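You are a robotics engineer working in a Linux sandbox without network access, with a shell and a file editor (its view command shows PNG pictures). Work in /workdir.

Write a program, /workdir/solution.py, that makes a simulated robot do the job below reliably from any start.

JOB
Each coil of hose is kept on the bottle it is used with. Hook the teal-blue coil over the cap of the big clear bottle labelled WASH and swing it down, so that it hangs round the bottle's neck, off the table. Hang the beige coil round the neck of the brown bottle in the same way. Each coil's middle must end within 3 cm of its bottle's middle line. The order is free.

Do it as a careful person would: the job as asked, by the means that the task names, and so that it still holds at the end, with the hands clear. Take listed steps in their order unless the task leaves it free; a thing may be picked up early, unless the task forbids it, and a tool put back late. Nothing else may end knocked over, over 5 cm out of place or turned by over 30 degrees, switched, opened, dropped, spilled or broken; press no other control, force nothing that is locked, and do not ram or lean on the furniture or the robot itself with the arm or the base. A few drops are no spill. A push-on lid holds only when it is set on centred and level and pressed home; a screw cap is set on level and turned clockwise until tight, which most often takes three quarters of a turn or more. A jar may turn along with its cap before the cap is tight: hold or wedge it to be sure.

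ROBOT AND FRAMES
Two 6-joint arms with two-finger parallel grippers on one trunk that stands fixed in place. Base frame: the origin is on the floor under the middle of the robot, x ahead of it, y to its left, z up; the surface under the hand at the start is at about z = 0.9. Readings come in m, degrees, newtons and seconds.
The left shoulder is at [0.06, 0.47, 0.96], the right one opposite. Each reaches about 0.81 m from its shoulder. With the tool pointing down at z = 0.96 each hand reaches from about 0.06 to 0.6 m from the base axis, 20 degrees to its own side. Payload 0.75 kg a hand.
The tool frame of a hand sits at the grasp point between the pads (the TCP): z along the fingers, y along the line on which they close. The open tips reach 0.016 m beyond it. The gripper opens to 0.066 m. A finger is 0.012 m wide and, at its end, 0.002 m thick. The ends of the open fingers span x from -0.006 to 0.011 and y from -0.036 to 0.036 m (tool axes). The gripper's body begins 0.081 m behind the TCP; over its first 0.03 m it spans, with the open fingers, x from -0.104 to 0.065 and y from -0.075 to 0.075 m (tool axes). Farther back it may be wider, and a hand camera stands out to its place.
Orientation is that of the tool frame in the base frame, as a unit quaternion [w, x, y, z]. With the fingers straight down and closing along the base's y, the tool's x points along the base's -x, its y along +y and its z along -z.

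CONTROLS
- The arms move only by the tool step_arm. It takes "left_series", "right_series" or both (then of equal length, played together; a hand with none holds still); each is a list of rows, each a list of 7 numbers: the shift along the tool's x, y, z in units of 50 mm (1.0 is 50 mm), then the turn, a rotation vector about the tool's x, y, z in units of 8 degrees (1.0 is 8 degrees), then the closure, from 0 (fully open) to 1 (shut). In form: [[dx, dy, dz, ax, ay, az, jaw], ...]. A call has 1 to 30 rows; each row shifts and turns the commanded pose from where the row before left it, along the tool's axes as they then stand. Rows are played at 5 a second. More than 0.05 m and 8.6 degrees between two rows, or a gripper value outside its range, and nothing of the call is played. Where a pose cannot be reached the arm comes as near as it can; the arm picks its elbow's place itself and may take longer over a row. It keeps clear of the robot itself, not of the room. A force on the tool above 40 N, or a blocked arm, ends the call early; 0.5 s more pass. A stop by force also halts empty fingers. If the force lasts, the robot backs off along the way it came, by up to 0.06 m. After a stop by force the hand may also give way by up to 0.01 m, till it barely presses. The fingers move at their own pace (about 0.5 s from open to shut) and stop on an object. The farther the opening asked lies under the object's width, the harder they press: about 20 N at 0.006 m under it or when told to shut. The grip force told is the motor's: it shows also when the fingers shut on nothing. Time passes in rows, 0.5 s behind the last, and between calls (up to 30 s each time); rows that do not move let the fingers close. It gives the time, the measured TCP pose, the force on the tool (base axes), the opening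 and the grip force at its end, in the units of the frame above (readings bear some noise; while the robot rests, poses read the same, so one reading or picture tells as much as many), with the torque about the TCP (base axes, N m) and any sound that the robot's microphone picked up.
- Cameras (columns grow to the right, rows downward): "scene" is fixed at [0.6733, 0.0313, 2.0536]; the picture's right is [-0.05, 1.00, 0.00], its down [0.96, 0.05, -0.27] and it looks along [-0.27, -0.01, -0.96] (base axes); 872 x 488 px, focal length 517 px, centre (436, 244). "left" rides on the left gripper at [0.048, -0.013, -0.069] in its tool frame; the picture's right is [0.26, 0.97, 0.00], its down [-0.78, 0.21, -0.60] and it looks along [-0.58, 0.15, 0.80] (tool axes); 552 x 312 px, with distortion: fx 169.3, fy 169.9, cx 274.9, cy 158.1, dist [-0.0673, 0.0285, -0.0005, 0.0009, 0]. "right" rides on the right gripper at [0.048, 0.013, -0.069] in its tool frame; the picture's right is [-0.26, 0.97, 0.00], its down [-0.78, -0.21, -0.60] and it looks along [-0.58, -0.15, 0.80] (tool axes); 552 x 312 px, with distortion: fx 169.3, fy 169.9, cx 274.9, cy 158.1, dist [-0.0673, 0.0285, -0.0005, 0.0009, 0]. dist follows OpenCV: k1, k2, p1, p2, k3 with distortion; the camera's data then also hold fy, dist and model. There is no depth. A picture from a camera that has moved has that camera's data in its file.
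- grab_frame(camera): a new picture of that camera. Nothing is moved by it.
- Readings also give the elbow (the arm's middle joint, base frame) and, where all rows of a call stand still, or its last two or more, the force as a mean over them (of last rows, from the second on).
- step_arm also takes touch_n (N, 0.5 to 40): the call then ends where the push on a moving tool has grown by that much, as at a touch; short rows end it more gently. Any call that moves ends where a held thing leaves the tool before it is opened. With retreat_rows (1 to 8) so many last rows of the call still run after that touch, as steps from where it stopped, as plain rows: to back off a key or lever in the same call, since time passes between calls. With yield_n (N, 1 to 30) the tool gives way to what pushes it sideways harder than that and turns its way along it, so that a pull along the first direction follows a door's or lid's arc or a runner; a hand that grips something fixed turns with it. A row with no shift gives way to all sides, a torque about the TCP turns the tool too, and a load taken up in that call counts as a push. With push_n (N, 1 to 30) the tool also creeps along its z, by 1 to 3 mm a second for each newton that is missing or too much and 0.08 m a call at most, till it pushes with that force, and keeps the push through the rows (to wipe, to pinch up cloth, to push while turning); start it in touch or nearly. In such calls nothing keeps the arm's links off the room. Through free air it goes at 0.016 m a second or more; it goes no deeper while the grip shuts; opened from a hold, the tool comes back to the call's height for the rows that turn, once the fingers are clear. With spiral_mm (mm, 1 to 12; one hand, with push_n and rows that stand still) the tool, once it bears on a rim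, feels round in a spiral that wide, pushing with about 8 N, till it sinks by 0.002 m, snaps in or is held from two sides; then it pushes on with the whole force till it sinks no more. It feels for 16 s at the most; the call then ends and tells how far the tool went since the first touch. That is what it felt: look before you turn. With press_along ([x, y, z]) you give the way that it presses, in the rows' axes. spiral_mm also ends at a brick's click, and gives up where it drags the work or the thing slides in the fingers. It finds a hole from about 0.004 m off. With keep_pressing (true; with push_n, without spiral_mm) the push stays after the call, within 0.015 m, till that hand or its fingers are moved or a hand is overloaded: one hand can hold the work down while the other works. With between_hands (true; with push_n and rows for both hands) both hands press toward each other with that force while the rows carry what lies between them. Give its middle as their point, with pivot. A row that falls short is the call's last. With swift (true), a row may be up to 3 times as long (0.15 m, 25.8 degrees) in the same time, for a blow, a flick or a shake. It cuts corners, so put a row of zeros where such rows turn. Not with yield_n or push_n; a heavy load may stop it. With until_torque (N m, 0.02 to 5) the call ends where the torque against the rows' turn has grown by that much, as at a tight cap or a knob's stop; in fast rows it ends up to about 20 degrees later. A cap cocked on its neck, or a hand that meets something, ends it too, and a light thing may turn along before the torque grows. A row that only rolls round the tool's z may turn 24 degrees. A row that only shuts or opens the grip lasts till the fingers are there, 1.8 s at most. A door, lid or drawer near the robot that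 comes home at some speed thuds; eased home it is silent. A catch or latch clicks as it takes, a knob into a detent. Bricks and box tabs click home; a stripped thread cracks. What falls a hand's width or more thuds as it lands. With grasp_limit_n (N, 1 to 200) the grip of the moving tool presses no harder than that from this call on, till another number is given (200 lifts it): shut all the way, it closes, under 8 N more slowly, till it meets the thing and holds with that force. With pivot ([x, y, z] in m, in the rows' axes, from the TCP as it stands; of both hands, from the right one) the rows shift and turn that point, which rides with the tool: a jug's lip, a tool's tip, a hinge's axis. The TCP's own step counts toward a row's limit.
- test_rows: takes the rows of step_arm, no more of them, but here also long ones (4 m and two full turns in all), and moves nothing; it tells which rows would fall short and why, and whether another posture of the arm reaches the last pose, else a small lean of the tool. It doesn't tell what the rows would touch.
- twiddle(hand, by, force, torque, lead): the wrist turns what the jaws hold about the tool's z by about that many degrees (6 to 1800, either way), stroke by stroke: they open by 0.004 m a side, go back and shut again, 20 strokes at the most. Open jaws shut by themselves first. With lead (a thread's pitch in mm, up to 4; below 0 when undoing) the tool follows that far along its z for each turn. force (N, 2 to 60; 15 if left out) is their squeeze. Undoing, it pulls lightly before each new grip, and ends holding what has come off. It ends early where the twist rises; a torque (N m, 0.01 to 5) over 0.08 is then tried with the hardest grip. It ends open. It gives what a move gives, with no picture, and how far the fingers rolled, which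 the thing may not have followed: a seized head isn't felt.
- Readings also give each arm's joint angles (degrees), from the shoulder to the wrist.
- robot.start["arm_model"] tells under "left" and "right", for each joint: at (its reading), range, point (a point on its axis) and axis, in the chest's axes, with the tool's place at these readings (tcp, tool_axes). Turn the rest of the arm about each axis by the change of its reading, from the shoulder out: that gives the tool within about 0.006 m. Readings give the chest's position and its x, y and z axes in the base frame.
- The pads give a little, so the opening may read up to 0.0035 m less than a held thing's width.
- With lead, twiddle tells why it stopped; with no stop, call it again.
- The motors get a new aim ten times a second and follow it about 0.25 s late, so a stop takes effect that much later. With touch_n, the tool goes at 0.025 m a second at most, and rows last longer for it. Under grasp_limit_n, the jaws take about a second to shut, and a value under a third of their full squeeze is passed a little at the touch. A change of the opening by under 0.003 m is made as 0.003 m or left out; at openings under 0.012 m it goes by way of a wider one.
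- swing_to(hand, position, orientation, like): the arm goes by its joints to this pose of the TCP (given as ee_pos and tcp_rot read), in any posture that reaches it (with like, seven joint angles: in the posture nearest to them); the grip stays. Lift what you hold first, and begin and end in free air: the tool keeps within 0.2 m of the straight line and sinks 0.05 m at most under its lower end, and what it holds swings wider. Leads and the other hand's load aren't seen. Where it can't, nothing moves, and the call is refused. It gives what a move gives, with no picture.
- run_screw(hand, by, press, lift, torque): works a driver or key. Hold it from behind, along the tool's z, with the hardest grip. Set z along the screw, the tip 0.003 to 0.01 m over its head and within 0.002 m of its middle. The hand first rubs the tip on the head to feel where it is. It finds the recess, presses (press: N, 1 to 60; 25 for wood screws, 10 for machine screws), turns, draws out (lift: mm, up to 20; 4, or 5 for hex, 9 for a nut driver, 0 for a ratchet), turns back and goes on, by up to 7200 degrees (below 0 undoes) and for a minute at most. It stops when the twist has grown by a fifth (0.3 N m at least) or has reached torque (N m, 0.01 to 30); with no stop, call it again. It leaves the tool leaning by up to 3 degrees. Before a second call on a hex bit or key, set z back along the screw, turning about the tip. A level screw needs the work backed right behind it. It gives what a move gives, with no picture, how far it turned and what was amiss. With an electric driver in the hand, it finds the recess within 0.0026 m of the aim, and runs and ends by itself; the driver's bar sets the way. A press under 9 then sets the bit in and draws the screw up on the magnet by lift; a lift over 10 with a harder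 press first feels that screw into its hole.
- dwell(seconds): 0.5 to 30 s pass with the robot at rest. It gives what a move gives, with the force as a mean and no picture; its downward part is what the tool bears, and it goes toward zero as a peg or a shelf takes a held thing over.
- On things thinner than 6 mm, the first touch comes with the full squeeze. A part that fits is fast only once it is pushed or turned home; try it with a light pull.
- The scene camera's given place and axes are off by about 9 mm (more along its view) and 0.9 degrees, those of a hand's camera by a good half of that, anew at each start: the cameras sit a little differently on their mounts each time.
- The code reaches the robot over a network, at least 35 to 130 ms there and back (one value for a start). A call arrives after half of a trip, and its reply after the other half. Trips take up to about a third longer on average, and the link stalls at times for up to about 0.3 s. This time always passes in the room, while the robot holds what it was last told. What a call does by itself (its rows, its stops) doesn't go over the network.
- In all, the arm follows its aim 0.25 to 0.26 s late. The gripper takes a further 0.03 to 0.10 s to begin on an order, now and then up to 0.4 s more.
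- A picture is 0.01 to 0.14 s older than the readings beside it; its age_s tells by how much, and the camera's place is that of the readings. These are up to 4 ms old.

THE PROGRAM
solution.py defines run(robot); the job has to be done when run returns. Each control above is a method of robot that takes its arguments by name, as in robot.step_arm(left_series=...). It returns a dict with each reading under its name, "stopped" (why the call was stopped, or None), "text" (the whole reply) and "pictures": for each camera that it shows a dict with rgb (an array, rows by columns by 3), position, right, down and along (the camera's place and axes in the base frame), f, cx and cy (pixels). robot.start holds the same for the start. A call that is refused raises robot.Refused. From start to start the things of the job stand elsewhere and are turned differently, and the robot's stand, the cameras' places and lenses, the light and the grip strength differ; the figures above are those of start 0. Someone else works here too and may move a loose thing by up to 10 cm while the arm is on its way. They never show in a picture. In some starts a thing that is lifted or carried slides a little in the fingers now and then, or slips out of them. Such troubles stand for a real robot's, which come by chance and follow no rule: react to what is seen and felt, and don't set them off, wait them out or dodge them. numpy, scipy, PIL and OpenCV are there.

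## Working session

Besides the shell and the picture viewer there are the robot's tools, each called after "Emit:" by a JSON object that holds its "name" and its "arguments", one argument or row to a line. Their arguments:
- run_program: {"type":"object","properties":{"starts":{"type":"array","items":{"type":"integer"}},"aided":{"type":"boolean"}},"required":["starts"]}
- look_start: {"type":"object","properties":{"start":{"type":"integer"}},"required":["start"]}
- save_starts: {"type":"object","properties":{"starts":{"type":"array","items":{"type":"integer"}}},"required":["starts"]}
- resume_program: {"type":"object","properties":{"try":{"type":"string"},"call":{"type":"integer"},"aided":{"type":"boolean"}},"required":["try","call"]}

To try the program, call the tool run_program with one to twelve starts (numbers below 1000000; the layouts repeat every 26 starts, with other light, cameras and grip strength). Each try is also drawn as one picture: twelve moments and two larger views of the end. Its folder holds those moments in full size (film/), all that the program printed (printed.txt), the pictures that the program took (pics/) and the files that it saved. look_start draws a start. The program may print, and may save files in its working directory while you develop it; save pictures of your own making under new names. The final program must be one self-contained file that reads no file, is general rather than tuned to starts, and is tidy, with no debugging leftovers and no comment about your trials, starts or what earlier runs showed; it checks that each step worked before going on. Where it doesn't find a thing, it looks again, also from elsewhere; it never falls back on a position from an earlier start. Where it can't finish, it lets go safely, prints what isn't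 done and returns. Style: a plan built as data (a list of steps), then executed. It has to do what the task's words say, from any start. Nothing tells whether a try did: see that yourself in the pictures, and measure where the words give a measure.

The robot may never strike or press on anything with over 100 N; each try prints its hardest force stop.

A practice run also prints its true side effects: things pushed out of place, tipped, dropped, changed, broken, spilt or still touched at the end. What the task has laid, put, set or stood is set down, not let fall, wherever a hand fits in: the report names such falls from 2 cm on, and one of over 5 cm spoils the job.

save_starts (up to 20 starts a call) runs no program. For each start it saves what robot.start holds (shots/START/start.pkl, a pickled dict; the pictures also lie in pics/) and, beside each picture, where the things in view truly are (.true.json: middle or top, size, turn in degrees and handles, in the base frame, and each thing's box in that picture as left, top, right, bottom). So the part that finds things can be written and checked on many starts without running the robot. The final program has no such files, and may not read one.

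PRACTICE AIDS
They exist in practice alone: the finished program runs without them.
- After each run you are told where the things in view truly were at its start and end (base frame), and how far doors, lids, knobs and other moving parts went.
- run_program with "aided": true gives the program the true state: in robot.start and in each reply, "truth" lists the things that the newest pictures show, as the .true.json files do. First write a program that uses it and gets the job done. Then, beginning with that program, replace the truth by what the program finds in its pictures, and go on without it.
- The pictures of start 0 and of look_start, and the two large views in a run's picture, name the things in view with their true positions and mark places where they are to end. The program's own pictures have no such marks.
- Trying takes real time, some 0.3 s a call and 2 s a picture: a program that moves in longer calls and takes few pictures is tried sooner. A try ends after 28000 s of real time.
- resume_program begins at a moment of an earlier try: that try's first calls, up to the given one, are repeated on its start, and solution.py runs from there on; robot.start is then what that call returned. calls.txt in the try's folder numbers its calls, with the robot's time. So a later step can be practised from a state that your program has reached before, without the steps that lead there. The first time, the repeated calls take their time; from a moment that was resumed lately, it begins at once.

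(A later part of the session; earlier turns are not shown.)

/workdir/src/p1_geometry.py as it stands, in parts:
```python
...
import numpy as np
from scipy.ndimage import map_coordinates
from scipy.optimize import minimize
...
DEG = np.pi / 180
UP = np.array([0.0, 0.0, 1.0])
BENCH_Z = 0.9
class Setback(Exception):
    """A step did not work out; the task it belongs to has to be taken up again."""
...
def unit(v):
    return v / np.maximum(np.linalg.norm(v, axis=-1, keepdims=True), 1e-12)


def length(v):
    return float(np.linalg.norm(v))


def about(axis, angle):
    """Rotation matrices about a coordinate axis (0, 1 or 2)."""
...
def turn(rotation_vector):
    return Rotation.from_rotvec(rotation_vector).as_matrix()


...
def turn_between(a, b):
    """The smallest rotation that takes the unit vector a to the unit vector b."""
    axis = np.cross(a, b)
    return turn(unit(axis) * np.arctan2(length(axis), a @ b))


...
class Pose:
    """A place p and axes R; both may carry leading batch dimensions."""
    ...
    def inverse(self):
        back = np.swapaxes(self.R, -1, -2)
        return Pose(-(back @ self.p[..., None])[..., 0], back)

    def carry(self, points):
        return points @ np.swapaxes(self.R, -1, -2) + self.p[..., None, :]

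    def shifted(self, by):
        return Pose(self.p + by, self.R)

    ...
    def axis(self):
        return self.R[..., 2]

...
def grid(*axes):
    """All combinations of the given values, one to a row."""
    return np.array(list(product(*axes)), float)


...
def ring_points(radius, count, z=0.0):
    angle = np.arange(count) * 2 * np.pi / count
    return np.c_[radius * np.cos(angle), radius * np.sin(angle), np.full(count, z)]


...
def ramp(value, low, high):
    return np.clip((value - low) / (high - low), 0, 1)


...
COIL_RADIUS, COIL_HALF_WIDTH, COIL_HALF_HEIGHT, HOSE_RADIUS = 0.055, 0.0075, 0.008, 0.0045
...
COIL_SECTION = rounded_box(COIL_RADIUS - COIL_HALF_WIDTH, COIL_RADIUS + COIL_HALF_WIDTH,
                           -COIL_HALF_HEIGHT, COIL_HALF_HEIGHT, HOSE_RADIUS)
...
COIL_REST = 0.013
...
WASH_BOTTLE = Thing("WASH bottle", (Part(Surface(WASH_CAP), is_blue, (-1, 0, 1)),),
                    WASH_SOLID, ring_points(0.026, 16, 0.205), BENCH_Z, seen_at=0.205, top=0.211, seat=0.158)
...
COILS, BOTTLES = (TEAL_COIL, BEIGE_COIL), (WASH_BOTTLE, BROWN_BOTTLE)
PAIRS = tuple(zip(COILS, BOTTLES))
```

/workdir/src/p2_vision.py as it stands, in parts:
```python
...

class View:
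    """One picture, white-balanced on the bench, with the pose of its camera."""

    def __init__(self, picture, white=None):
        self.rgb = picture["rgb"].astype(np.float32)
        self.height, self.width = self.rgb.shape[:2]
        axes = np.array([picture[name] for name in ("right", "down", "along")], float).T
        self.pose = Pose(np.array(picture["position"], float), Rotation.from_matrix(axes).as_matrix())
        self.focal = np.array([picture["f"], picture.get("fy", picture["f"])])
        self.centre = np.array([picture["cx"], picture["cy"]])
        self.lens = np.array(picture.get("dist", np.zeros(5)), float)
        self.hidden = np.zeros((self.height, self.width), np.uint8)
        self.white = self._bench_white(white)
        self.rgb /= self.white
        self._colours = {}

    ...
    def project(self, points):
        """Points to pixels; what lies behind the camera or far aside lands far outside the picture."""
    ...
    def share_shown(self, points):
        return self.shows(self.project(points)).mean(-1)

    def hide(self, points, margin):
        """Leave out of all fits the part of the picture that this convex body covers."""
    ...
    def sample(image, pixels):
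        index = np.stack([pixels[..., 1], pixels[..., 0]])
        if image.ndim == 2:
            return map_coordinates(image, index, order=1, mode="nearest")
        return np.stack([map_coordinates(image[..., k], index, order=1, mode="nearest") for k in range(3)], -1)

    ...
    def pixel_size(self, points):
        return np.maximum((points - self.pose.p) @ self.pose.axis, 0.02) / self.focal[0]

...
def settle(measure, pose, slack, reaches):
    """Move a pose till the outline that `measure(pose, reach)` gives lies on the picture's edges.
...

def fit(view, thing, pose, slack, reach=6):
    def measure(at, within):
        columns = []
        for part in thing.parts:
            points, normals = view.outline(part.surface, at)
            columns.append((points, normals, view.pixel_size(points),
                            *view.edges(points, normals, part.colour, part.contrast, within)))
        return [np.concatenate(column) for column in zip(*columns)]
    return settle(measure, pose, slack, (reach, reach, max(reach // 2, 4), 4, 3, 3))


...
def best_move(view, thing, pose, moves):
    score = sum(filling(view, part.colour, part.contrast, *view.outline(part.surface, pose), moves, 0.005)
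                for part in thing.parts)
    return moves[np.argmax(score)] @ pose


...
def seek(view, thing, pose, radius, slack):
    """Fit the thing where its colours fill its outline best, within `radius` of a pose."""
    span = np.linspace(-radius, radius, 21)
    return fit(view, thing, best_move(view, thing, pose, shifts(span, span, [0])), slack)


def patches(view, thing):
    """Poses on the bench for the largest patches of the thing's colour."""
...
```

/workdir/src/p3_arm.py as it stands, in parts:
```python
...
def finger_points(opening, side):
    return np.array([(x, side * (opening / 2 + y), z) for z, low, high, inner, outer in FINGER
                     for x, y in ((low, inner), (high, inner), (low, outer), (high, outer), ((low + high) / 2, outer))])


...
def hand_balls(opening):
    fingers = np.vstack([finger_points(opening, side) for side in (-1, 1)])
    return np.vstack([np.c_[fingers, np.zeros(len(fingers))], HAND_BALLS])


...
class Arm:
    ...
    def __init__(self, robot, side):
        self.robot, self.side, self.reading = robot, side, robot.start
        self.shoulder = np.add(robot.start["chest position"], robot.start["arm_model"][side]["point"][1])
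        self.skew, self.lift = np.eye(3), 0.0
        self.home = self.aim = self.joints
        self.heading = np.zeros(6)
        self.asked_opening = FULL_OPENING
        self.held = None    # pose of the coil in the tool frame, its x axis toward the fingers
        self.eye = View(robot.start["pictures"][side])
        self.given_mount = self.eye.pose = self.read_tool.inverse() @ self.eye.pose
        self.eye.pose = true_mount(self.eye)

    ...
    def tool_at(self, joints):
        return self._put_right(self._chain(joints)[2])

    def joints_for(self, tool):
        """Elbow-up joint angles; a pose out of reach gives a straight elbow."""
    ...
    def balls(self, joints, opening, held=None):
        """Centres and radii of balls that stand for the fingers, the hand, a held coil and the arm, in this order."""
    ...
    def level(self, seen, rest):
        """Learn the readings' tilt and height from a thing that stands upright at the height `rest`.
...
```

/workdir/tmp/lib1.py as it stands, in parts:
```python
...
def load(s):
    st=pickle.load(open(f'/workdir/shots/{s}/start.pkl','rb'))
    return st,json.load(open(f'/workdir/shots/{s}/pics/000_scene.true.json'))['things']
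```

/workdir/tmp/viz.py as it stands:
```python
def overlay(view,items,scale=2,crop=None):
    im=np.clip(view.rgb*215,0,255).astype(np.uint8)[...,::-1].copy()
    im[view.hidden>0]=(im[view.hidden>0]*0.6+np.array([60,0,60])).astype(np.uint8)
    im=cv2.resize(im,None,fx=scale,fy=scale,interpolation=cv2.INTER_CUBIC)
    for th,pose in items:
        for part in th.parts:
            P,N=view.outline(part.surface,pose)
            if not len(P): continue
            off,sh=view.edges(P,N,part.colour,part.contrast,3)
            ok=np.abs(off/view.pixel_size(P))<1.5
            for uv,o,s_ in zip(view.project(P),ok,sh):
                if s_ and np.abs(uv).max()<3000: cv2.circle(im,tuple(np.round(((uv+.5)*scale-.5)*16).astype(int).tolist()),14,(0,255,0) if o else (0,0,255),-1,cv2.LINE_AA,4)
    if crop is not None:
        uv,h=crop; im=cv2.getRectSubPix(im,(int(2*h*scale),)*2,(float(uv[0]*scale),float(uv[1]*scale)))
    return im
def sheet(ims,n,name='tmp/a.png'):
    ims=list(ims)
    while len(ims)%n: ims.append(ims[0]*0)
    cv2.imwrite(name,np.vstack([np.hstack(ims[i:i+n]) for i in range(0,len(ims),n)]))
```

View /workdir/tmp/a.png

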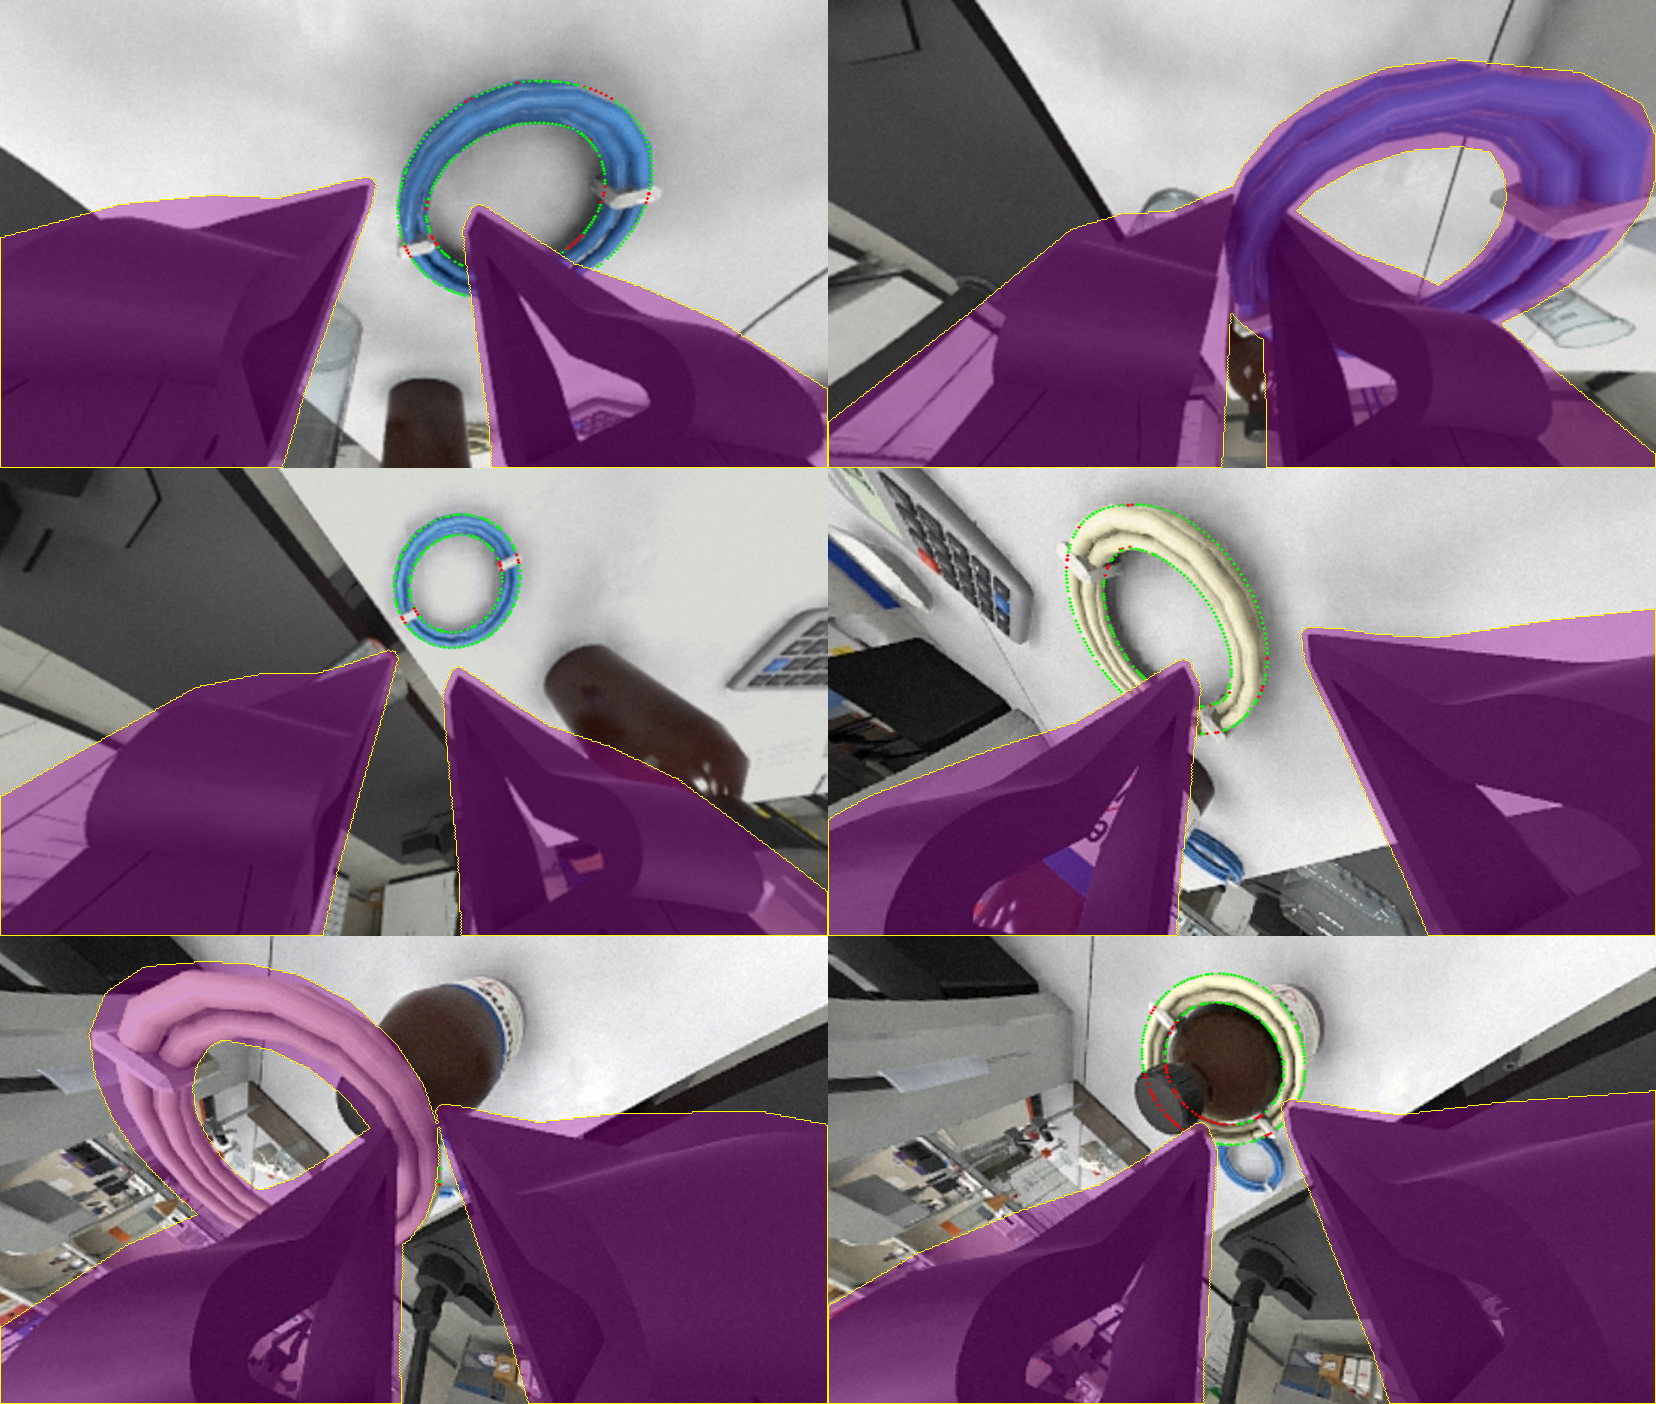

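```bash
cd /workdir && python - <<'E'
s=open('/workdir/src/p1_geometry.py').read()
import re
s=re.sub(r"COIL_CORNERS = .*\n","COIL_CORNERS = np.insert(COIL_SECTION[::4], 1, 0, axis=1)\n",s)
open('/workdir/src/p1_geometry.py','w').write(s)
s=open('/workdir/src/p2_vision.py').read()
s=s.replace("def fit(view, thing, pose, slack, reach=6):\n","def fit(view, thing, pose, slack):\n")
s=s.replace("    return settle(measure, pose, slack, (reach, reach, max(reach // 2, 4), 4, 3, 3))","\n    reach = int(np.clip(0.009 / view.pixel_size(pose.p + thing.seen_at * UP), 6, 12))\n    return settle(measure, pose, slack, (reach, reach, reach, max(reach // 2, 4), 4, 3, 3))")
s=s.rstrip()+'''


def locate(view, thing, guess, slack, elsewhere=()):
    """The thing's pose near the guess, else wherever the picture shows it, else None."""
    if guess is not None:
        near = seek(view, thing, guess, 0.03, slack)
        if near.score > SURE:
            return near.pose
    found = [seek(view, thing, pose, 0.05, slack) for pose in (*patches(view, thing), *elsewhere)]
    best = max(found, key=lambda sighting: sighting.score, default=None)
    return best.pose if best and best.score > SURE else None


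'''
s=s.replace("class View:","SURE = 0.42    # score from which a sighting counts\n\n\nclass View:")
open('/workdir/src/p2_vision.py','w').write(s)
E
cat > src/p4_room.py <<'E'
# ---------------------------------------------------------------- the room

SCENE_SLACK = (0.01, 0.01, 0.002, 0.02, 0.02, 0.001)
HAND_SLACK = (0.012, 0.012, 0.008, 0.06, 0.06, 0.001)
GRIP_SLACK = (0.006, 0.006, 0.006, 0.15, 0.15, 0.001)
PINCH = np.array([0.003, 0.0, 0.006])    # where the pads meet a coil's wall, in the tool frame
SAFE_Z = BENCH_Z + max(bottle.top for bottle in BOTTLES) + 0.025
CLUTTER_HEIGHT, CLUTTER_CELL, CLUTTER_CORNER = 0.09, 0.01, np.array([0.0, -0.8])
TOO_COSTLY = 30.0


def squeeze(gap, margin):
    """The cost of a gap narrower than its margin: mild at first, forbidding near a touch."""
    lack = np.maximum(1 - gap / margin, 0)
    return 4 * lack ** 2 + 1000 * np.maximum(lack - 0.7, 0) ** 2


class Room:
    """What is known of the things on the bench. A coil in a hand belongs to that arm instead."""

    def __init__(self, robot, arms):
        self.robot, self.arms = robot, arms
        self.poses = {}
        self.measured = set()        # things whose pose comes from a hand camera
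        self.scene_turn = np.eye(3)  # what puts the scene camera's axes right
        self.farthest = 0.0          # how deep into the bench the job's things have lain
        self.strange = np.zeros(robot.start["pictures"]["scene"]["rgb"].shape[:2], np.float32)
        self.clutter = np.zeros((100, 160), np.float32)

    def forget(self, thing):
        self.poses.pop(thing, None)
        self.measured.discard(thing)

    def seats(self, thing):
        """Poses that the thing would have round the neck of a bottle."""
        return [Pose(self.poses[b].p + b.seat * UP) for b in BOTTLES if b in self.poses and thing in COILS]

    def hangs(self, coil, bottle):
        if coil not in self.poses or bottle not in self.poses:
            return False
        offset = self.poses[coil].p - self.poses[bottle].p
        return length(offset[:2]) < 0.024 and abs(offset[2] - bottle.seat) < 0.025

    def survey(self, carried=None, anchor=None):
        """Bring the poses up to date by the scene camera. The anchor is a thing that a hand camera
        has just measured; the scene camera is put right by it. Gives the things that have moved."""
        view = View(self.robot.grab_frame(camera="scene")["pictures"]["scene"])
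        view.pose = Pose(view.pose.p, self.scene_turn @ view.pose.R)
        self._hide_arms(view)
        if anchor:
            self._aim_scene_camera(view, anchor)
        moved = [thing for thing in BOTTLES + COILS if thing not in (carried, anchor) and self._update(view, thing)]
        self._map_clutter(view)
        return moved

    def _hide_arms(self, view):
        ways = np.vstack([np.eye(3), -np.eye(3)])
        for arm in self.arms:
            centres, radii = arm.balls(arm.joints, arm.opening, arm.held)
            skin = centres[:, None] + radii[:, None, None] * ways
            hand = len(hand_balls(arm.opening))
            for piece in (skin[:FINGER_POINTS], skin[FINGER_POINTS:hand], skin[-len(ARM_BALLS):-1], skin[-2:]):
                view.hide(piece.reshape(-1, 3), 3)
            for ball in skin[hand:-len(ARM_BALLS)]:
                view.hide(ball, 2)

    def _aim_scene_camera(self, view, anchor):
        seen = seek(view, anchor, self.poses[anchor], 0.05, SCENE_SLACK)
        if seen.score > SURE and seen.shown > 0.5:
            given, true = (pose.p + anchor.top * pose.axis for pose in (seen.pose, self.poses[anchor]))
            fix = turn_between(unit(given - view.pose.p), unit(true - view.pose.p))
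            self.scene_turn = fix @ self.scene_turn
            view.pose = Pose(view.pose.p, fix @ view.pose.R)
            for thing in self.poses.keys() - self.measured:
                self.poses[thing] = self.poses[thing].shifted((true - given) * [1, 1, 0])

    def _update(self, view, thing):
        before = self.poses.get(thing)
        seen = locate(view, thing, before, SCENE_SLACK, self.seats(thing))
        if seen is None:
            missing = before is not None and view.share_shown(before.carry(thing.marks)) > 0.9
            if missing:
                self.forget(thing)
            return missing
        place = seen.p + thing.seen_at * (seen.axis - UP)
        if abs(place[2] - thing.rest) < 0.02:
            place[2] = thing.rest
        moved = before is None or length(place - before.p) > 0.02
        if moved or thing not in self.measured:
            self.forget(thing)
            self.poses[thing] = Pose(place)
            self.farthest = max(self.farthest, place[0])
        return moved

    def _map_clutter(self, view):
        """Whatever is not bare bench in the scene picture counts as a low obstacle."""
        for thing, pose in self.poses.items():
            view.hide(pose.carry(np.vstack([ring_points(0.064, 16, z) for z in (-0.013, thing.top)])), 3)
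        smooth = cv2.GaussianBlur(view.rgb, (0, 0), 2)
        self.strange = np.where(view.hidden, self.strange, smooth.min(2) < 0.6).astype(np.float32)
        cells = np.stack(np.indices(self.clutter.shape), -1) * CLUTTER_CELL + CLUTTER_CORNER
        taken = view.sample(self.strange, view.project(np.insert(cells, 2, BENCH_Z, axis=2)))
        self.clutter = cv2.GaussianBlur(cv2.dilate(taken, np.ones((3, 3))), (0, 0), 1)

    def clutter_at(self, places):
        return map_coordinates(self.clutter, np.moveaxis(places[..., :2] - CLUTTER_CORNER, -1, 0) / CLUTTER_CELL, order=1)

    def measure(self, arm, thing, view):
        """Take the thing's pose from a hand camera's view. Tells whether it showed there."""
        seen = locate(view, thing, self.poses.get(thing), HAND_SLACK, self.seats(thing))
        if seen is None:
            return False
        if seen.lean < 12 * DEG and abs(seen.p[2] - thing.rest) < 0.02:
            self.poses[thing] = arm.level(seen, thing.rest)
        elif thing in COILS:
            self.poses[thing] = Pose(seen.p, turn_between(UP, seen.axis))
        else:
            return False
        self.measured.add(thing)
        return True

    def hazard(self, arm, joints, opening, held=None, near=()):
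        """The cost of how close postures come to things; to those in `near` they are meant to."""
        centres, radii = arm.balls(joints, opening, held)
        height = centres[..., 2] - radii - BENCH_Z
        cost = squeeze(np.minimum(height[..., :FINGER_POINTS].min(-1) + 0.018, height[..., FINGER_POINTS:].min(-1)), 0.02)
        for thing, pose in self.poses.items():
            gap = (thing.distance((centres - pose.p) @ pose.R) - radii).min(-1)
            cost += squeeze(gap, 0.008 if thing in near else 0.035)
        sunk = self.clutter_at(centres) * np.clip(1 - height / CLUTTER_HEIGHT, 0, 1)
        beyond = np.maximum(centres[..., 0] + radii - self.farthest - 0.03, 0) * ramp(height, 0.03, 0.09)
        return cost + 10 * sunk.max(-1) ** 2 + (beyond.max(-1) / 0.035) ** 2


def measure_in_hand(arm, coil, view):
    """Find how the coil sits in the fingers, and leave it out of the view from here on."""
    pinch = arm.tool @ Pose(PINCH)
    turns = turn(grid(np.arange(-42, 43, 7), np.arange(-28, 29, 7), np.arange(-21, 22, 7)) * DEG)
    before = arm.tool @ arm.held
    turns = before.R @ turns @ before.R.T
    best = best_move(view, coil, before, Pose(pinch.p - turns @ pinch.p, turns))
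    seen = max((fit(view, coil, pose, GRIP_SLACK) for pose in (before, best)), key=lambda sighting: sighting.score)
    if seen.score < SURE or coil.distance((seen.pose.inverse() @ pinch).p) > 0.015:
        raise Setback(f"the {coil.name} does not show in the hand")
    x, y, _ = (seen.pose.inverse() @ pinch).p
    arm.held = arm.tool.inverse() @ seen.pose @ Pose(np.zeros(3), about(2, np.arctan2(y, x)))
    view.hidden = arm.sight(arm.opening, arm.held).hidden


E
cat > src/p5_plan.py <<'E'
# ---------------------------------------------------------------- choosing poses and paths

GRASP_OPENING, GRIP_OPENING, RELEASE_GAIN = 0.04, 0.015, 0.008
TIP_GAP = 0.003     # between the fingertips and the bench at a grasp
HOVER = 0.05        # height over the grasp from which the hand goes straight down
JOINT_EASE = np.array([15, 15, 22, 15, 25, 12]) * DEG
OVER, HOOKED, SWINGING, SEATED = range(4)


def strain(joints):
    """The cost of a posture near the ends of the joints' ranges."""
    spare = np.minimum(joints - JOINT_LOW, JOINT_HIGH - joints)
    return np.sum(4 * np.maximum(1 - spare / JOINT_EASE, 0) ** 2 + 100 * (spare < 0), -1) + 0.15 * joints[..., 3] ** 2


def cheapest(quick_cost, further_cost, chunk=64):
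    """Index and sum of the least costs; the further one is worked out only where it can matter."""
    order = np.argsort(quick_cost)
    best, least = order[0], np.inf
    for first in range(0, len(order), chunk):
        batch = order[first:first + chunk]
        if quick_cost[batch[0]] >= min(least, 2 * TOO_COSTLY):
            break
        total = quick_cost[batch] + further_cost(batch)
        if total.min() < least:
            best, least = batch[np.argmin(total)], total.min()
    return best, least


def spins(step):
    angles = np.arange(0, 360, step) * DEG
    return Pose(np.zeros((len(angles), 3)), about(2, angles))


def pairings(outer, inner):
    """Every pose of `outer` followed by every one of `inner`, along the first batch dimension."""
    product_ = outer[(slice(None),) + (None,) * (inner.p.ndim - 1)] @ inner
    return Pose(product_.p.reshape(-1, *inner.p.shape[1:]), product_.R.reshape(-1, *inner.R.shape[1:]))


def wall_grip(side, pitch, splay):
    """The tool in a coil's frame, one finger inside the ring and one outside, on the x axis.
    It is pitched along the wall, and splayed outward where the arm would not reach otherwise."""
    axes = about(1, splay) @ np.array([[0, side, 0], [side, 0, 0], [0, 0, -1]]) @ about(1, pitch)
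    middle = PINCH * [1, 1, 0]
    tips = np.vstack([finger_points(GRASP_OPENING, s)[:5] for s in (-1, 1)]) - middle
    depth = ((tips @ axes[2]).min() + COIL_REST - TIP_GAP) / axes[2, 2]
    return Pose([COIL_RADIUS, 0, 0] - axes @ (middle + depth * UP), axes)


@cache
def swings(bottle):
    """Ways to hook a coil over the cap and swing it down: its four poses over the bottle's foot,
    with the fingers on the x axis, and their costs. It ends a little toward the fingers, which
    leaves them room beside the cap."""
    tilt, raised, offset = grid(np.array([20, 12]) * DEG, np.array([0, -60, 60, -120, 120]) * DEG,
                                [0.002, 0.005, 0.008, 0.012]).T
    hooked = tilt[:, None] * np.c_[np.sin(raised), -np.cos(raised), 0 * tilt]
    seated = np.outer(offset / COIL_RADIUS, [0, 1, 0])
    dip, ahead = COIL_RADIUS * np.sin(tilt), np.maximum(offset, 0.006)
    seat = bottle.seat + 0.005 + 1.1 * offset
    hook = np.maximum(seat + offset + dip + 0.004, bottle.top - 0.025)
    keys = [(ahead, bottle.top + dip + 0.032, hooked), (ahead, hook, hooked),
            ((ahead + offset) / 2, (hook + seat) / 2, (hooked + seated) / 2), (offset, seat, seated)]
    poses = Pose(np.stack([np.c_[x, 0 * x, z] for x, z, _ in keys], 1), np.stack([turn(v) for *_, v in keys], 1))
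    return poses, 1.5 * (tilt < 15 * DEG) + 0.6 * raised ** 2 + (offset / 0.012) ** 2


def choose_swing(room, arm, held, bottle, step=10):
    """The best way to hang a coil that sits so in the hand, in the bottle's frame, and its cost."""
    poses, costs = swings(bottle)
    sight = arm.sight(GRIP_OPENING, held)
    costs = costs + 3 * (1 - sight.share_shown((held @ poses[:, OVER].inverse()).carry(bottle.marks)))
    poses = pairings(spins(step), poses)
    joints = arm.joints_for(room.poses[bottle] @ poses @ held.inverse())
    best, cost = cheapest(np.tile(costs, 360 // step) + strain(joints).max(1),
                          lambda batch: room.hazard(arm, joints[batch], GRIP_OPENING + RELEASE_GAIN, near=[bottle]).max(1))
    return poses[best], cost


@dataclass
class Grasp:
    arm: Arm
    tool: Pose      # in the coil's frame
    held: Pose      # how the coil is expected to sit in the hand
    swing: Pose     # and how it would then be hung
    cost: float


def choose_grasp(room, coil, bottle):
    """The best arm and grip for taking the coil and hanging it. A grip that cannot hang it comes
    last: it can still bring the coil to a better place."""
    options = []
    for arm in room.arms:
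        sight = arm.sight(GRASP_OPENING)
        for side, pitch, splay in grid([-1, 1], np.array([-48, -40, -30, -15, 0, 15, 24, 32, 39]) * DEG,
                                       np.array([0, 10, 20, 30]) * DEG):
            tools = spins(10) @ wall_grip(side, pitch, splay)
            down = room.poses[coil] @ tools
            joints = np.stack([arm.joints_for(down), arm.joints_for(down.shifted(HOVER * UP))], 1)
            shown = sight.share_shown(tools[0].shifted(0.6 * HOVER * UP).inverse().carry(coil.marks))
            best, cost = cheapest(strain(joints).max(1) + (splay / (8 * DEG)) ** 2 + 4 * (1 - shown) ** 2 + pitch ** 2,
                                  lambda batch: room.hazard(arm, joints[batch], GRASP_OPENING, near=[coil]).max(1), 12)
            if cost < TOO_COSTLY:
                options.append(Grasp(arm, tools[best], wall_grip(side, pitch, 0.4 * splay).inverse(), None, cost))
    if not options:
        raise Setback(f"no hand can get at the {coil.name}")

    def hanging_cost(batch):
        grasp = options[batch[0]]
        grasp.swing, cost = choose_swing(room.without(coil), grasp.arm, grasp.held, bottle, 15)
        return np.array([min(cost, TOO_COSTLY)])

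    return options[cheapest(np.array([grasp.cost for grasp in options]), hanging_cost, 1)[0]]


def lowest(arm, joints, opening, held):
    centres, radii = arm.balls(joints, opening, held)
    return (centres[..., 2] - radii)[..., :-len(ARM_BALLS)].min(-1)


def vantage(room, arm, bottle, around, doubt):
    """Joint angles, near the tool pose `around` and safely high, from which both the hand's camera
    and the scene camera see the cap, even if it is `doubt` away from where it is thought to be."""
    span, tilts = np.linspace(-0.09, 0.09, 7), np.array([-30, -15, 0, 15, 30]) * DEG
    moves = grid(span, span, [0, 0.02, 0.045], tilts, tilts)
    tools = Pose(around.p + moves[:, :3], turn(np.c_[moves[:, 3:], 0 * moves[:, 0]]) @ around.R)
    joints = arm.joints_for(tools)
    marks = room.poses[bottle].carry(np.vstack([bottle.marks, bottle.marks * [1 + doubt / 0.025, 1 + doubt / 0.025, 1]]))
    shown = arm.sight(arm.opening, arm.held).share_shown(tools.inverse().carry(marks))
    cap = marks.mean(0)
    skyward = unit(np.array(room.robot.start["pictures"]["scene"]["position"]) - cap)

    def further(batch):
        centres, radii = arm.balls(joints[batch], arm.opening, arm.held)
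        aside = (np.linalg.norm(np.cross(centres - cap, skyward), axis=-1) - radii).min(-1)
        return (room.hazard(arm, joints[batch], arm.opening, arm.held) + 400 * doubt * ramp(aside, 0.05, 0)
                + 100 * (lowest(arm, joints[batch], arm.opening, arm.held) < SAFE_Z))

    best, cost = cheapest(strain(joints) + 25 * (1 - shown) + np.sum((moves / [0.07, 0.07, 0.05, 0.4, 0.4]) ** 2, 1), further)
    if cost > 2 * TOO_COSTLY:
        raise Setback(f"the {arm.side} hand cannot get a look at the {bottle.name}")
    return joints[best]


def choose_berth(room, arm, toward):
    """A tool pose that lays the held coil on bare bench, as near to the place `toward` as can be."""
    places = grid(np.arange(0.3, room.farthest + 0.02, 0.025), np.arange(-0.45, 0.46, 0.025), [BENCH_Z + COIL_REST + 0.002])
    skirt = places[:, None] + ring_points(0.075, 12)
    costs = 20 * room.clutter_at(skirt).max(1) + np.linalg.norm(places[:, :2] - toward[:2], axis=1) / 0.05
    for thing, pose in room.poses.items():
        costs += squeeze(thing.distance((skirt - pose.p) @ pose.R).min(1), 0.05)
    tools = pairings(Pose(places, np.tile(np.eye(3), (len(places), 1, 1))), spins(15) @ arm.held.inverse())
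    joints = np.stack([arm.joints_for(tools), arm.joints_for(tools.shifted(HOVER * UP))], 1)
    best, cost = cheapest(np.repeat(costs, 24) + strain(joints).max(1),
                          lambda batch: room.hazard(arm, joints[batch], GRASP_OPENING).max(1))
    if cost > 2 * TOO_COSTLY:
        raise Setback("there is no free place to lay the coil down")
    return tools[best]


def route(room, arm, start, end, near=()):
    """A joint path in three legs: up till the hand is above the caps, across, and down.
    Up and down it keeps as straight as the arm's reach and the things about let it."""
    opening, held = arm.opening, arm.held
    ends = np.array([start, end])
    tools, bottoms = arm.tool_at(ends), lowest(arm, ends, opening, held)
    depths = np.maximum(SAFE_Z - bottoms, 0)
    tops = ends - np.outer(depths / np.linalg.norm(tools.p - arm.shoulder, axis=1), np.eye(6)[1])
    up, down = np.ceil(depths / 0.025).astype(int)
    across = 1 + int(np.abs(tops[1] - tops[0]).max() / (12 * DEG) + length(tools.p[1] - tools.p[0]) / 0.06)
    knots = np.cumsum([0, up + 1e-6, across, down + 1e-6])

    def along(*values):
        return make_interp_spline(knots, np.array(values), k=1)(np.arange(up + across + down + 1))

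    path = along(start, *tops, end)
    floor, firm = along(min(bottoms[0], SAFE_Z), SAFE_Z, SAFE_Z, min(bottoms[1], SAFE_Z))[1:-1], along(1, 0, 0, 1)[1:-1] ** 2
    line, axes = along(*tools.p[[0, 0, 1, 1]])[1:-1], along(*tools.R[[0, 0, 1, 1]])[1:-1]

    def cost(joints):
        tool = arm.tool_at(joints)
        tilt = 0 if held is None else np.maximum((tool @ held).lean - 25 * DEG, 0)
        return (room.hazard(arm, joints, opening, held, near) + 0.3 * strain(np.clip(joints, JOINT_LOW, JOINT_HIGH))
                + (np.maximum(floor - lowest(arm, joints, opening, held), 0) / 0.006) ** 2
                + (firm + 0.03) * np.sum((tool.p - line)[..., :2] ** 2, -1) / 0.015 ** 2
                + firm * np.sum((tool.R - axes) ** 2, (-1, -2)) / 0.2 ** 2 + (tilt / (10 * DEG)) ** 2)

    def objective(flat):
        path[1:-1] = flat.reshape(-1, 6)
        costs = cost(path[1:-1] + 1e-4 * np.eye(7, 6, -1)[:, None])
        steps = np.diff(path, axis=0) * stiffness
        slope = (costs[1:] - costs[0]).T / 1e-4 - 2 * stiffness * np.diff(steps, axis=0)
        return costs[0].sum() + np.sum(steps ** 2), slope.ravel()

    stiffness = np.array([14, 14, 10, 7, 7, 5])
    if len(path) > 2:
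        bounds = list(zip(JOINT_LOW, JOINT_HIGH)) * (len(path) - 2)
        path[1:-1] = minimize(objective, path[1:-1].ravel(), jac=True, method="L-BFGS-B", bounds=bounds,
                              options={"maxiter": 150, "maxfun": 250}).x.reshape(-1, 6)
    hazards = room.hazard(arm, np.linspace(path[:-1], path[1:], 3), opening, held, near)
    if hazards.max() > max(TOO_COSTLY, 1.2 * hazards[0, 0] + 5):
        raise Setback(f"the {arm.side} arm finds no clear way")
    return path[:up + 1], path[up + 1:up + across + 1], path[up + across + 1:]


E
python - <<'E'
s=open('/workdir/src/p1_geometry.py').read()
s=s.replace("from scipy.ndimage","from scipy.interpolate import make_interp_spline\nfrom scipy.ndimage")
open('/workdir/src/p1_geometry.py','w').write(s)
s=open('/workdir/src/p4_room.py').read()
s=s.replace('''    def seats(''','''    def without(self, thing):
        other = copy(self)
        other.poses = {key: pose for key, pose in self.poses.items() if key is not thing}
        return other

    def seats(''')
open('/workdir/src/p4_room.py','w').write(s)
E
cat > tmp/all.py <<'E'
exec(open('tmp/lib1.py').read()); exec(''.join(open(f'src/{n}.py').read() for n in('p1_geometry','p2_vision','p3_arm','p4_room','p5_plan'))); exec(open('tmp/viz.py').read())
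import time
np.set_printoptions(suppress=True,linewidth=200)
class Rb:
    def __init__(s,k): s.start,s.T=load(k)
    def grab_frame(s,camera): return s.start
def truthposes(T):
    cs=sorted([t for t in T if 'coil' in t['name']],key=lambda t:-t['centre'][1])+[[t for t in T if t['name']==n][0] for n in('media bottle','reagent bottle')]
    return {th:Pose(np.r_[c['centre'][:2],th.rest]) for th,c in zip(COILS+BOTTLES,cs)}
def descr(g):
    t=g.tool; a=np.arctan2(t.p[1],t.p[0]); R=about(2,-a)@t.R
    return f"{g.arm.side} side{np.sign(R[0,1]):+.0f} pitch{np.degrees(np.arctan2(t.R[2,0],-t.R[2,2])):+.0f} splay{np.degrees(np.arcsin(abs(t.R[2,1]))):.0f} a{a/DEG:+.0f} cost{g.cost:.1f}"
E
cat > tmp/t.py <<'E'
exec(open('tmp/all.py').read())
import sys
ims=[]
for s in map(int,sys.argv[1:]):
    rb=Rb(s); arms=[Arm(rb,h) for h in('left','right')]; room=Room(rb,arms); room.survey()
    TP=truthposes(rb.T)
    room.poses[WASH_BOTTLE]=TP[WASH_BOTTLE]; room.measured.add(WASH_BOTTLE); room.survey(anchor=WASH_BOTTLE)
    print(s,'err',[np.round((room.poses[t].p-TP[t].p)[:2]*1000).tolist() for t in COILS+BOTTLES[1:]])
    im=cv2.resize(room.clutter,None,fx=3,fy=3); im=cv2.cvtColor((255-im*200).astype(np.uint8),cv2.COLOR_GRAY2BGR)
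    for t,p in TP.items(): cv2.circle(im,tuple(((p.p[:2]-CLUTTER_CORNER)*300)[::-1].astype(int).tolist()),18 if t in COILS else 15,(0,0,255),1)
    ims.append(im)
    for coil,bottle in PAIRS:
        t0=time.time(); g=choose_grasp(room,coil,bottle); t1=time.time()
        a=g.arm; sw,c=choose_swing(room.without(coil),a,g.held,bottle)
        q=a.joints_for(room.poses[coil]@g.tool); qs=a.joints_for(room.poses[bottle]@sw@g.held.inverse())
        o=sw[OVER]; vis=a.sight(.015,g.held).share_shown((g.held@o.inverse()).carry(bottle.marks))
        print('  ',descr(g),np.round(q/DEG),f'| swing {c:.1f} tilt {o.lean/DEG:.0f} up {(sw[0].R.T@UP)[:2].round(2)} off {length(sw.p[3,:2])*1000:.0f} vis {vis:.2f}',np.round(qs[0]/DEG),f'{t1-t0:.1f}s')
        room.poses[coil]=Pose(room.poses[bottle].p+bottle.seat*UP)
sheet(ims,4,f'tmp/c{sys.argv[1]}.png')
E
(OMP_NUM_THREADS=1 python tmp/t.py $(seq 0 12) > tmp/o1.txt 2>&1 &  OMP_NUM_THREADS=1 python tmp/t.py $(seq 13 25) > tmp/o2.txt 2>&1; wait); cat tmp/o1.txt tmp/o2.txt
```

```text
0 err [[5.0, 2.0], [4.0, -4.0], [2.0, -2.0]]
   left side-1 pitch-48 splay10 a-157 cost3.7 [-31.  64.  33. -24.  38.  46.] | swing 1.3 tilt 20 up [0.17 0.3 ] off 8 vis 1.00 [-73.  29.  54.  42.  42. -54.] 0.1s
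   right side-1 pitch+15 splay0 a-125 cost0.4 [ 8. 41. 64. 11. 85. 46.] | swing 1.3 tilt 20 up [0.34 0.  ] off 8 vis 1.00 [  40.   20.   44.    9.   93. -145.] 0.3s
1 err [[-4.0, 1.0], [-1.0, 5.0], [-0.0, 2.0]]
   left side+1 pitch+32 splay0 a-147 cost1.3 [ -27.   59.   38.  -15.   55. -151.] | swing 1.8 tilt 20 up [0.34 0.  ] off 8 vis 0.62 [-50.  26.  42.  -5.  75. 153.] 0.3s
   right side-1 pitch+32 splay0 a-143 cost0.7 [23. 51. 51. 32. 83. 77.] | swing 2.3 tilt 20 up [0.34 0.  ] off 8 vis 0.62 [  55.   33.   29.    2.   81. -149.] 0.6s
2 err [[-1.0, -1.0], [-0.0, 4.0], [-0.0, 3.0]]
   left side-1 pitch-15 splay0 a-159 cost0.6 [-28.  54.  41. -10.  74.  44.] | swing 1.4 tilt 20 up [0.34 0.  ] off 8 vis 0.75 [-56.  16.  51. -14.  92. -22.] 0.4s
   right side-1 pitch+15 splay0 a-95 cost0.4 [17. 39. 68.  7. 87. 26.] | swing 0.8 tilt 20 up [0.34 0.  ] off 8 vis 1.00 [  51.   11.   55.    9.   90. -144.] 0.3s
3 err [[3.0, 3.0], [9.0, -3.0], [1.0, -1.0]]
   left side+1 pitch+32 splay0 a-177 cost2.2 [ -19.   54.   46.  -30.   67. -110.] | swing 1.0 tilt 20 up [0.34 0.  ] off 8 vis 0.81 [-41.  18.  54.  -5.  71. 153.] 0.3s
   right side+1 pitch-40 splay0 a+93 cost0.6 [ 37.  40.  74. -38.  39.  61.] | swing 2.6 tilt 20 up [ 0.17 -0.3 ] off 8 vis 0.62 [ 49.  26.  53.  31.  51. -25.] 0.5s
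4 err [[-2.0, -0.0], [1.0, 1.0], [-0.0, 0.0]]
   left side+1 pitch+24 splay0 a-96 cost0.6 [-32.  53.  45.  14.  62. 144.] | swing 1.8 tilt 20 up [0.34 0.  ] off 8 vis 0.62 [-57.  24.  43.  -5.  83. 148.] 0.5s
   right side+1 pitch-15 splay0 a-101 cost0.8 [  25.   48.   51.    9.   93. -146.] | swing 1.0 tilt 20 up [0.34 0.  ] off 12 vis 1.00 [47. 18. 46. 14. 95. 24.] 0.3s
5 err [[1.0, 0.0], [-0.0, -0.0], [-0.0, -1.0]]
   left side+1 pitch+15 splay0 a+175 cost0.4 [ -28.   34.   76.  -15.   64. -112.] | swing 0.6 tilt 20 up [0.34 0.  ] off 8 vis 1.00 [-53.  26.  38. -12.  94. 151.] 0.3s
   right side-1 pitch+39 splay0 a-133 cost1.1 [14. 35. 83. 35. 83. 53.] | swing 2.4 tilt 20 up [0.34 0.  ] off 8 vis 0.50 [  55.   28.   40.   -1.   69. -148.] 0.6s
6 err [[3.0, 3.0], [3.0, 1.0], [1.0, -0.0]]
   left side-1 pitch+39 splay0 a+127 cost1.8 [-42.  57.  44.  39.  70.  97.] | swing 2.5 tilt 20 up [0.34 0.  ] off 8 vis 0.38 [ -20.    3.   74.   -6.   60. -142.] 0.3s
   right side-1 pitch+24 splay0 a+156 cost0.6 [ 37.  27.  88.  13.  43. 149.] | swing 4.4 tilt 20 up [ 0.17 -0.3 ] off 12 vis 0.31 [ 45.  37.  28.  30.  85. 153.] 0.6s
7 err [[-2.0, -2.0], [1.0, -1.0], [2.0, 1.0]]
   left side-1 pitch-15 splay0 a-129 cost0.2 [-33.  50.  48.  -2.  67.   7.] | swing 1.4 tilt 20 up [0.34 0.  ] off 8 vis 0.75 [-54.  23.  42. -11.  93. -29.] 0.3s
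   right side+1 pitch+32 splay0 a-27 cost1.0 [ 32.  49.  56.  25.  52. 131.] | swing 2.3 tilt 20 up [0.34 0.  ] off 8 vis 0.44 [ 38.   1.  71.  -4.  71. 152.] 0.6s
8 err [[1.0, -1.0], [-2.0, -1.0], [-1.0, 0.0]]
   left side+1 pitch+15 splay0 a+165 cost0.4 [ -36.   48.   52.  -14.   73. -113.] | swing 0.6 tilt 20 up [0.34 0.  ] off 8 vis 1.00 [-58.  25.  39. -10.  93. 146.] 0.3s
   right side-1 pitch+24 splay0 a+146 cost0.6 [ 31.  14. 107.  13.  37. 153.] | swing 1.8 tilt 20 up [0.34 0.  ] off 12 vis 0.69 [  57.   26.   38.    5.   86. -147.] 0.5s
9 err [[0.0, 5.0], [7.0, 4.0], [4.0, 1.0]]
   left side+1 pitch+15 splay0 a+135 cost1.2 [-29.  45.  58. -15.  81. -76.] | swing 0.7 tilt 20 up [0.34 0.  ] off 8 vis 1.00 [-51.  28.  35. -13.  95. 153.] 0.3s
   right side-1 pitch+15 splay0 a-105 cost0.4 [17. 28. 85.  9. 79. 34.] | swing 0.8 tilt 20 up [0.34 0.  ] off 8 vis 1.00 [  57.   24.   39.   10.   95. -147.] 0.3s
10 err [[5.0, 8.0], [10.0, -1.0], [7.0, -2.0]]
   left side+1 pitch+24 splay0 a-156 cost0.5 [ -29.   49.   52.  -14.   58. -144.] | swing 1.0 tilt 20 up [0.34 0.  ] off 8 vis 0.94 [-57.   5.  67.  -5.  78. 148.] 0.3s
   right side-1 pitch+24 splay0 a-114 cost0.6 [16. 31. 82. 17. 84. 41.] | swing 1.7 tilt 20 up [0.34 0.  ] off 8 vis 0.75 [  52.   27.   36.    8.   87. -152.] 0.5s
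11 err [[2.0, -7.0], [-5.0, -12.0], [-6.0, -4.0]]
   left side+1 pitch+39 splay0 a-107 cost1.4 [-35.  57.  43.  22.  46. 145.] | swing 2.5 tilt 20 up [0.34 0.  ] off 8 vis 0.38 [-31.  13.  63.   6.  61. 141.] 0.2s
   right side+1 pitch-48 splay10 a-143 cost2.4 [  13.   54.   52.   48.   86. -121.] | swing 1.4 tilt 20 up [ 0.17 -0.3 ] off 8 vis 1.00 [ 67.  34.  44. -42.  49.  53.] 0.5s
12 err [[1.0, 1.0], [-3.0, 3.0], [-2.0, 1.0]]
   left side+1 pitch+24 splay0 a-156 cost0.6 [ -21.   25.   92.  -21.   46. -129.] | swing 1.6 tilt 20 up [0.34 0.  ] off 8 vis 0.69 [-49.  26.  39.  -4.  84. 146.] 0.5s
   right side-1 pitch+24 splay0 a+156 cost0.6 [ 31.  31.  82.  16.  46. 142.] | swing 2.8 tilt 20 up [ 0.17 -0.3 ] off 8 vis 0.56 [ 42.  30.  39.  32.  83. 148.] 0.6s
13 err [[6.0, -4.0], [7.0, -12.0], [-1.0, -9.0]]
   left side+1 pitch+15 splay0 a+175 cost0.6 [ -31.   48.   52.  -13.   73. -118.] | swing 1.0 tilt 20 up [0.34 0.  ] off 8 vis 0.88 [-49.   6.  64.  -9.  87. 147.] 0.3s
   right side-1 pitch+24 splay0 a+146 cost0.4 [ 30.  22.  97.  12.  39. 152.] | swing 1.3 tilt 20 up [0.34 0.  ] off 8 vis 0.81 [  62.   21.   44.    3.   84. -144.] 0.4s
14 err [[4.0, -4.0], [-1.0, -9.0], [-1.0, -4.0]]
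   left side+1 pitch+24 splay0 a+154 cost1.1 [-26.  54.  44. -24.  81. -93.] | swing 1.8 tilt 20 up [0.34 0.  ] off 8 vis 0.62 [-50.  15.  55.  -4.  79. 146.] 0.4s
   right side+1 pitch-40 splay0 a-137 cost0.6 [  11.   38.   77.   34.   87. -128.] | swing 3.0 tilt 20 up [ 0.17 -0.3 ] off 8 vis 0.56 [ 57.  31.  45. -21.  50.  36.] 0.5s
15 err [[0.0, 1.0], [2.0, 0.0], [1.0, -0.0]]
   left side-1 pitch-40 splay0 a-163 cost1.0 [-26.  51.  55. -36.  50.  62.] | swing 3.2 tilt 20 up [0.17 0.3 ] off 8 vis 0.44 [-59.  30.  49.  25.  48. -41.] 0.5s
   right side-1 pitch+32 splay0 a-133 cost0.8 [ 4. 33. 83. 26. 85. 47.] | swing 2.3 tilt 20 up [0.34 0.  ] off 8 vis 0.50 [  45.   27.   38.    2.   77. -149.] 0.6s
16 err [[-0.0, -2.0], [-4.0, 2.0], [-2.0, 2.0]]
   left side+1 pitch+15 splay0 a-165 cost0.6 [ -28.   53.   42.  -10.   73. -136.] | swing 1.1 tilt 20 up [0.34 0.  ] off 8 vis 0.81 [-51.  22.  44. -12.  93. 153.] 0.3s
   right side-1 pitch+32 splay0 a-103 cost0.7 [24. 30. 88. 22. 87. 38.] | swing 1.1 tilt 20 up [0.34 0.  ] off 8 vis 0.88 [  65.   23.   44.    2.   75. -149.] 0.4s
17 err [[-0.0, -0.0], [2.0, 1.0], [1.0, -1.0]]
   right side+1 pitch+32 splay0 a-97 cost0.6 [  44.   54.   45.  -25.   59. -127.] | swing 3.7 tilt 20 up [0.17 0.3 ] off 8 vis 0.19 [ 48.  29.  47.  12.  55. 152.] 0.4s
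   right side-1 pitch+15 splay0 a-145 cost1.2 [15. 41. 65. 15. 79. 71.] | swing 1.0 tilt 20 up [0.34 0.  ] off 12 vis 0.94 [  33.   11.   55.   12.   91. -152.] 0.3s
18 err [[1.0, -1.0], [-3.0, -3.0], [-2.0, -2.0]]
   left side+1 pitch+24 splay0 a+144 cost1.5 [-33.  53.  46. -24.  81. -89.] | swing 0.6 tilt 20 up [0.34 0.  ] off 8 vis 1.00 [-56.  22.  46.  -6.  82. 149.] 0.3s
   right side-1 pitch+32 splay0 a-113 cost0.7 [21. 28. 90. 25. 84. 44.] | swing 2.1 tilt 20 up [0.34 0.  ] off 8 vis 0.62 [  58.   24.   43.    0.   76. -146.] 0.6s
19 err [[2.0, -3.0], [-1.0, -7.0], [-1.0, -3.0]]
   left side+1 pitch+15 splay0 a-155 cost0.3 [ -33.   37.   71.   -8.   59. -150.] | swing 1.0 tilt 20 up [0.34 0.  ] off 8 vis 0.88 [-59.  19.  48.  -9.  90. 146.] 0.4s
   right side-1 pitch+24 splay0 a-104 cost0.6 [19. 29. 86. 15. 84. 35.] | swing 1.7 tilt 20 up [0.34 0.  ] off 8 vis 0.69 [  64.   23.   42.    7.   85. -151.] 0.5s
20 err [[1.0, 1.0], [-1.0, 1.0], [0.0, 1.0]]
   left side+1 pitch+32 splay0 a-157 cost0.7 [ -35.   45.   63.  -19.   44. -145.] | swing 1.2 tilt 20 up [0.34 0.  ] off 8 vis 0.81 [-61.  30.  36.   1.  76. 143.] 0.4s
   right side-1 pitch+15 splay0 a+145 cost0.5 [ 25.  28.  85.   8.  53. 152.] | swing 0.9 tilt 20 up [0.34 0.  ] off 8 vis 1.00 [  53.   26.   35.   12.   97. -151.] 0.3s
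21 err [[-4.0, -2.0], [3.0, 3.0], [2.0, 1.0]]
   left side+1 pitch+39 splay0 a+123 cost1.2 [-22.  33.  86. -34.  83. -51.] | swing 1.8 tilt 20 up [0.34 0.  ] off 8 vis 0.62 [-60.  28.  43.  -3.  66. 153.] 0.6s
   right side+1 pitch-15 splay0 a-171 cost0.3 [ 22.  30.  82.  16.  66. -84.] | swing 1.0 tilt 20 up [0.34 0.  ] off 12 vis 1.00 [49. 17. 48. 13. 94. 25.] 0.3s
22 err [[2.0, 2.0], [-0.0, -1.0], [0.0, -0.0]]
   left side+1 pitch+15 splay0 a+165 cost0.5 [ -27.   45.   57.  -15.   74. -104.] | swing 1.0 tilt 20 up [0.34 0.  ] off 8 vis 0.88 [-50.  25.  39.  -9.  93. 145.] 0.3s
   right side-1 pitch+24 splay0 a+156 cost0.5 [ 31.  27.  89.  16.  44. 141.] | swing 2.5 tilt 20 up [ 0.17 -0.3 ] off 8 vis 0.69 [ 39.  33.  34.  33.  85. 146.] 0.6s
23 err [[1.0, -5.0], [-6.0, -4.0], [-3.0, -4.0]]
   left side+1 pitch+32 splay0 a-147 cost1.1 [ -29.   58.   39.  -14.   54. -153.] | swing 1.0 tilt 20 up [0.34 0.  ] off 8 vis 0.88 [-50.  24.  45.  -6.  74. 154.] 0.3s
   right side+1 pitch-48 splay0 a-156 cost1.8 [   1.   39.   79.   45.   84. -123.] | swing 1.8 tilt 20 up [ 0.17 -0.3 ] off 12 vis 1.00 [ 49.  33.  47. -43.  47.  58.] 0.6s
24 err [[4.0, 2.0], [4.0, -6.0], [-0.0, -3.0]]
   left side+1 pitch+32 splay0 a-167 cost1.2 [ -27.   58.   39.  -24.   61. -129.] | swing 1.8 tilt 20 up [0.34 0.  ] off 8 vis 0.69 [-49.  19.  53.   0.  71. 145.] 0.4s
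   right side-1 pitch+24 splay0 a+156 cost0.5 [ 30.  31.  83.  16.  46. 141.] | swing 3.0 tilt 20 up [ 0.17 -0.3 ] off 8 vis 0.50 [ 42.  31.  37.  32.  83. 149.] 0.6s
25 err [[-1.0, 3.0], [-2.0, -6.0], [-2.0, -5.0]]
   left side+1 pitch+24 splay0 a+174 cost0.5 [ -34.   39.   70.  -23.   60. -114.] | swing 1.1 tilt 20 up [0.34 0.  ] off 8 vis 0.81 [-61.  29.  35.  -3.  85. 144.] 0.4s
   right side-1 pitch+15 splay0 a-125 cost0.8 [12. 29. 84. 12. 77. 48.] | swing 1.0 tilt 20 up [0.34 0.  ] off 8 vis 0.94 [  51.    6.   61.    9.   89. -144.] 0.4s
```

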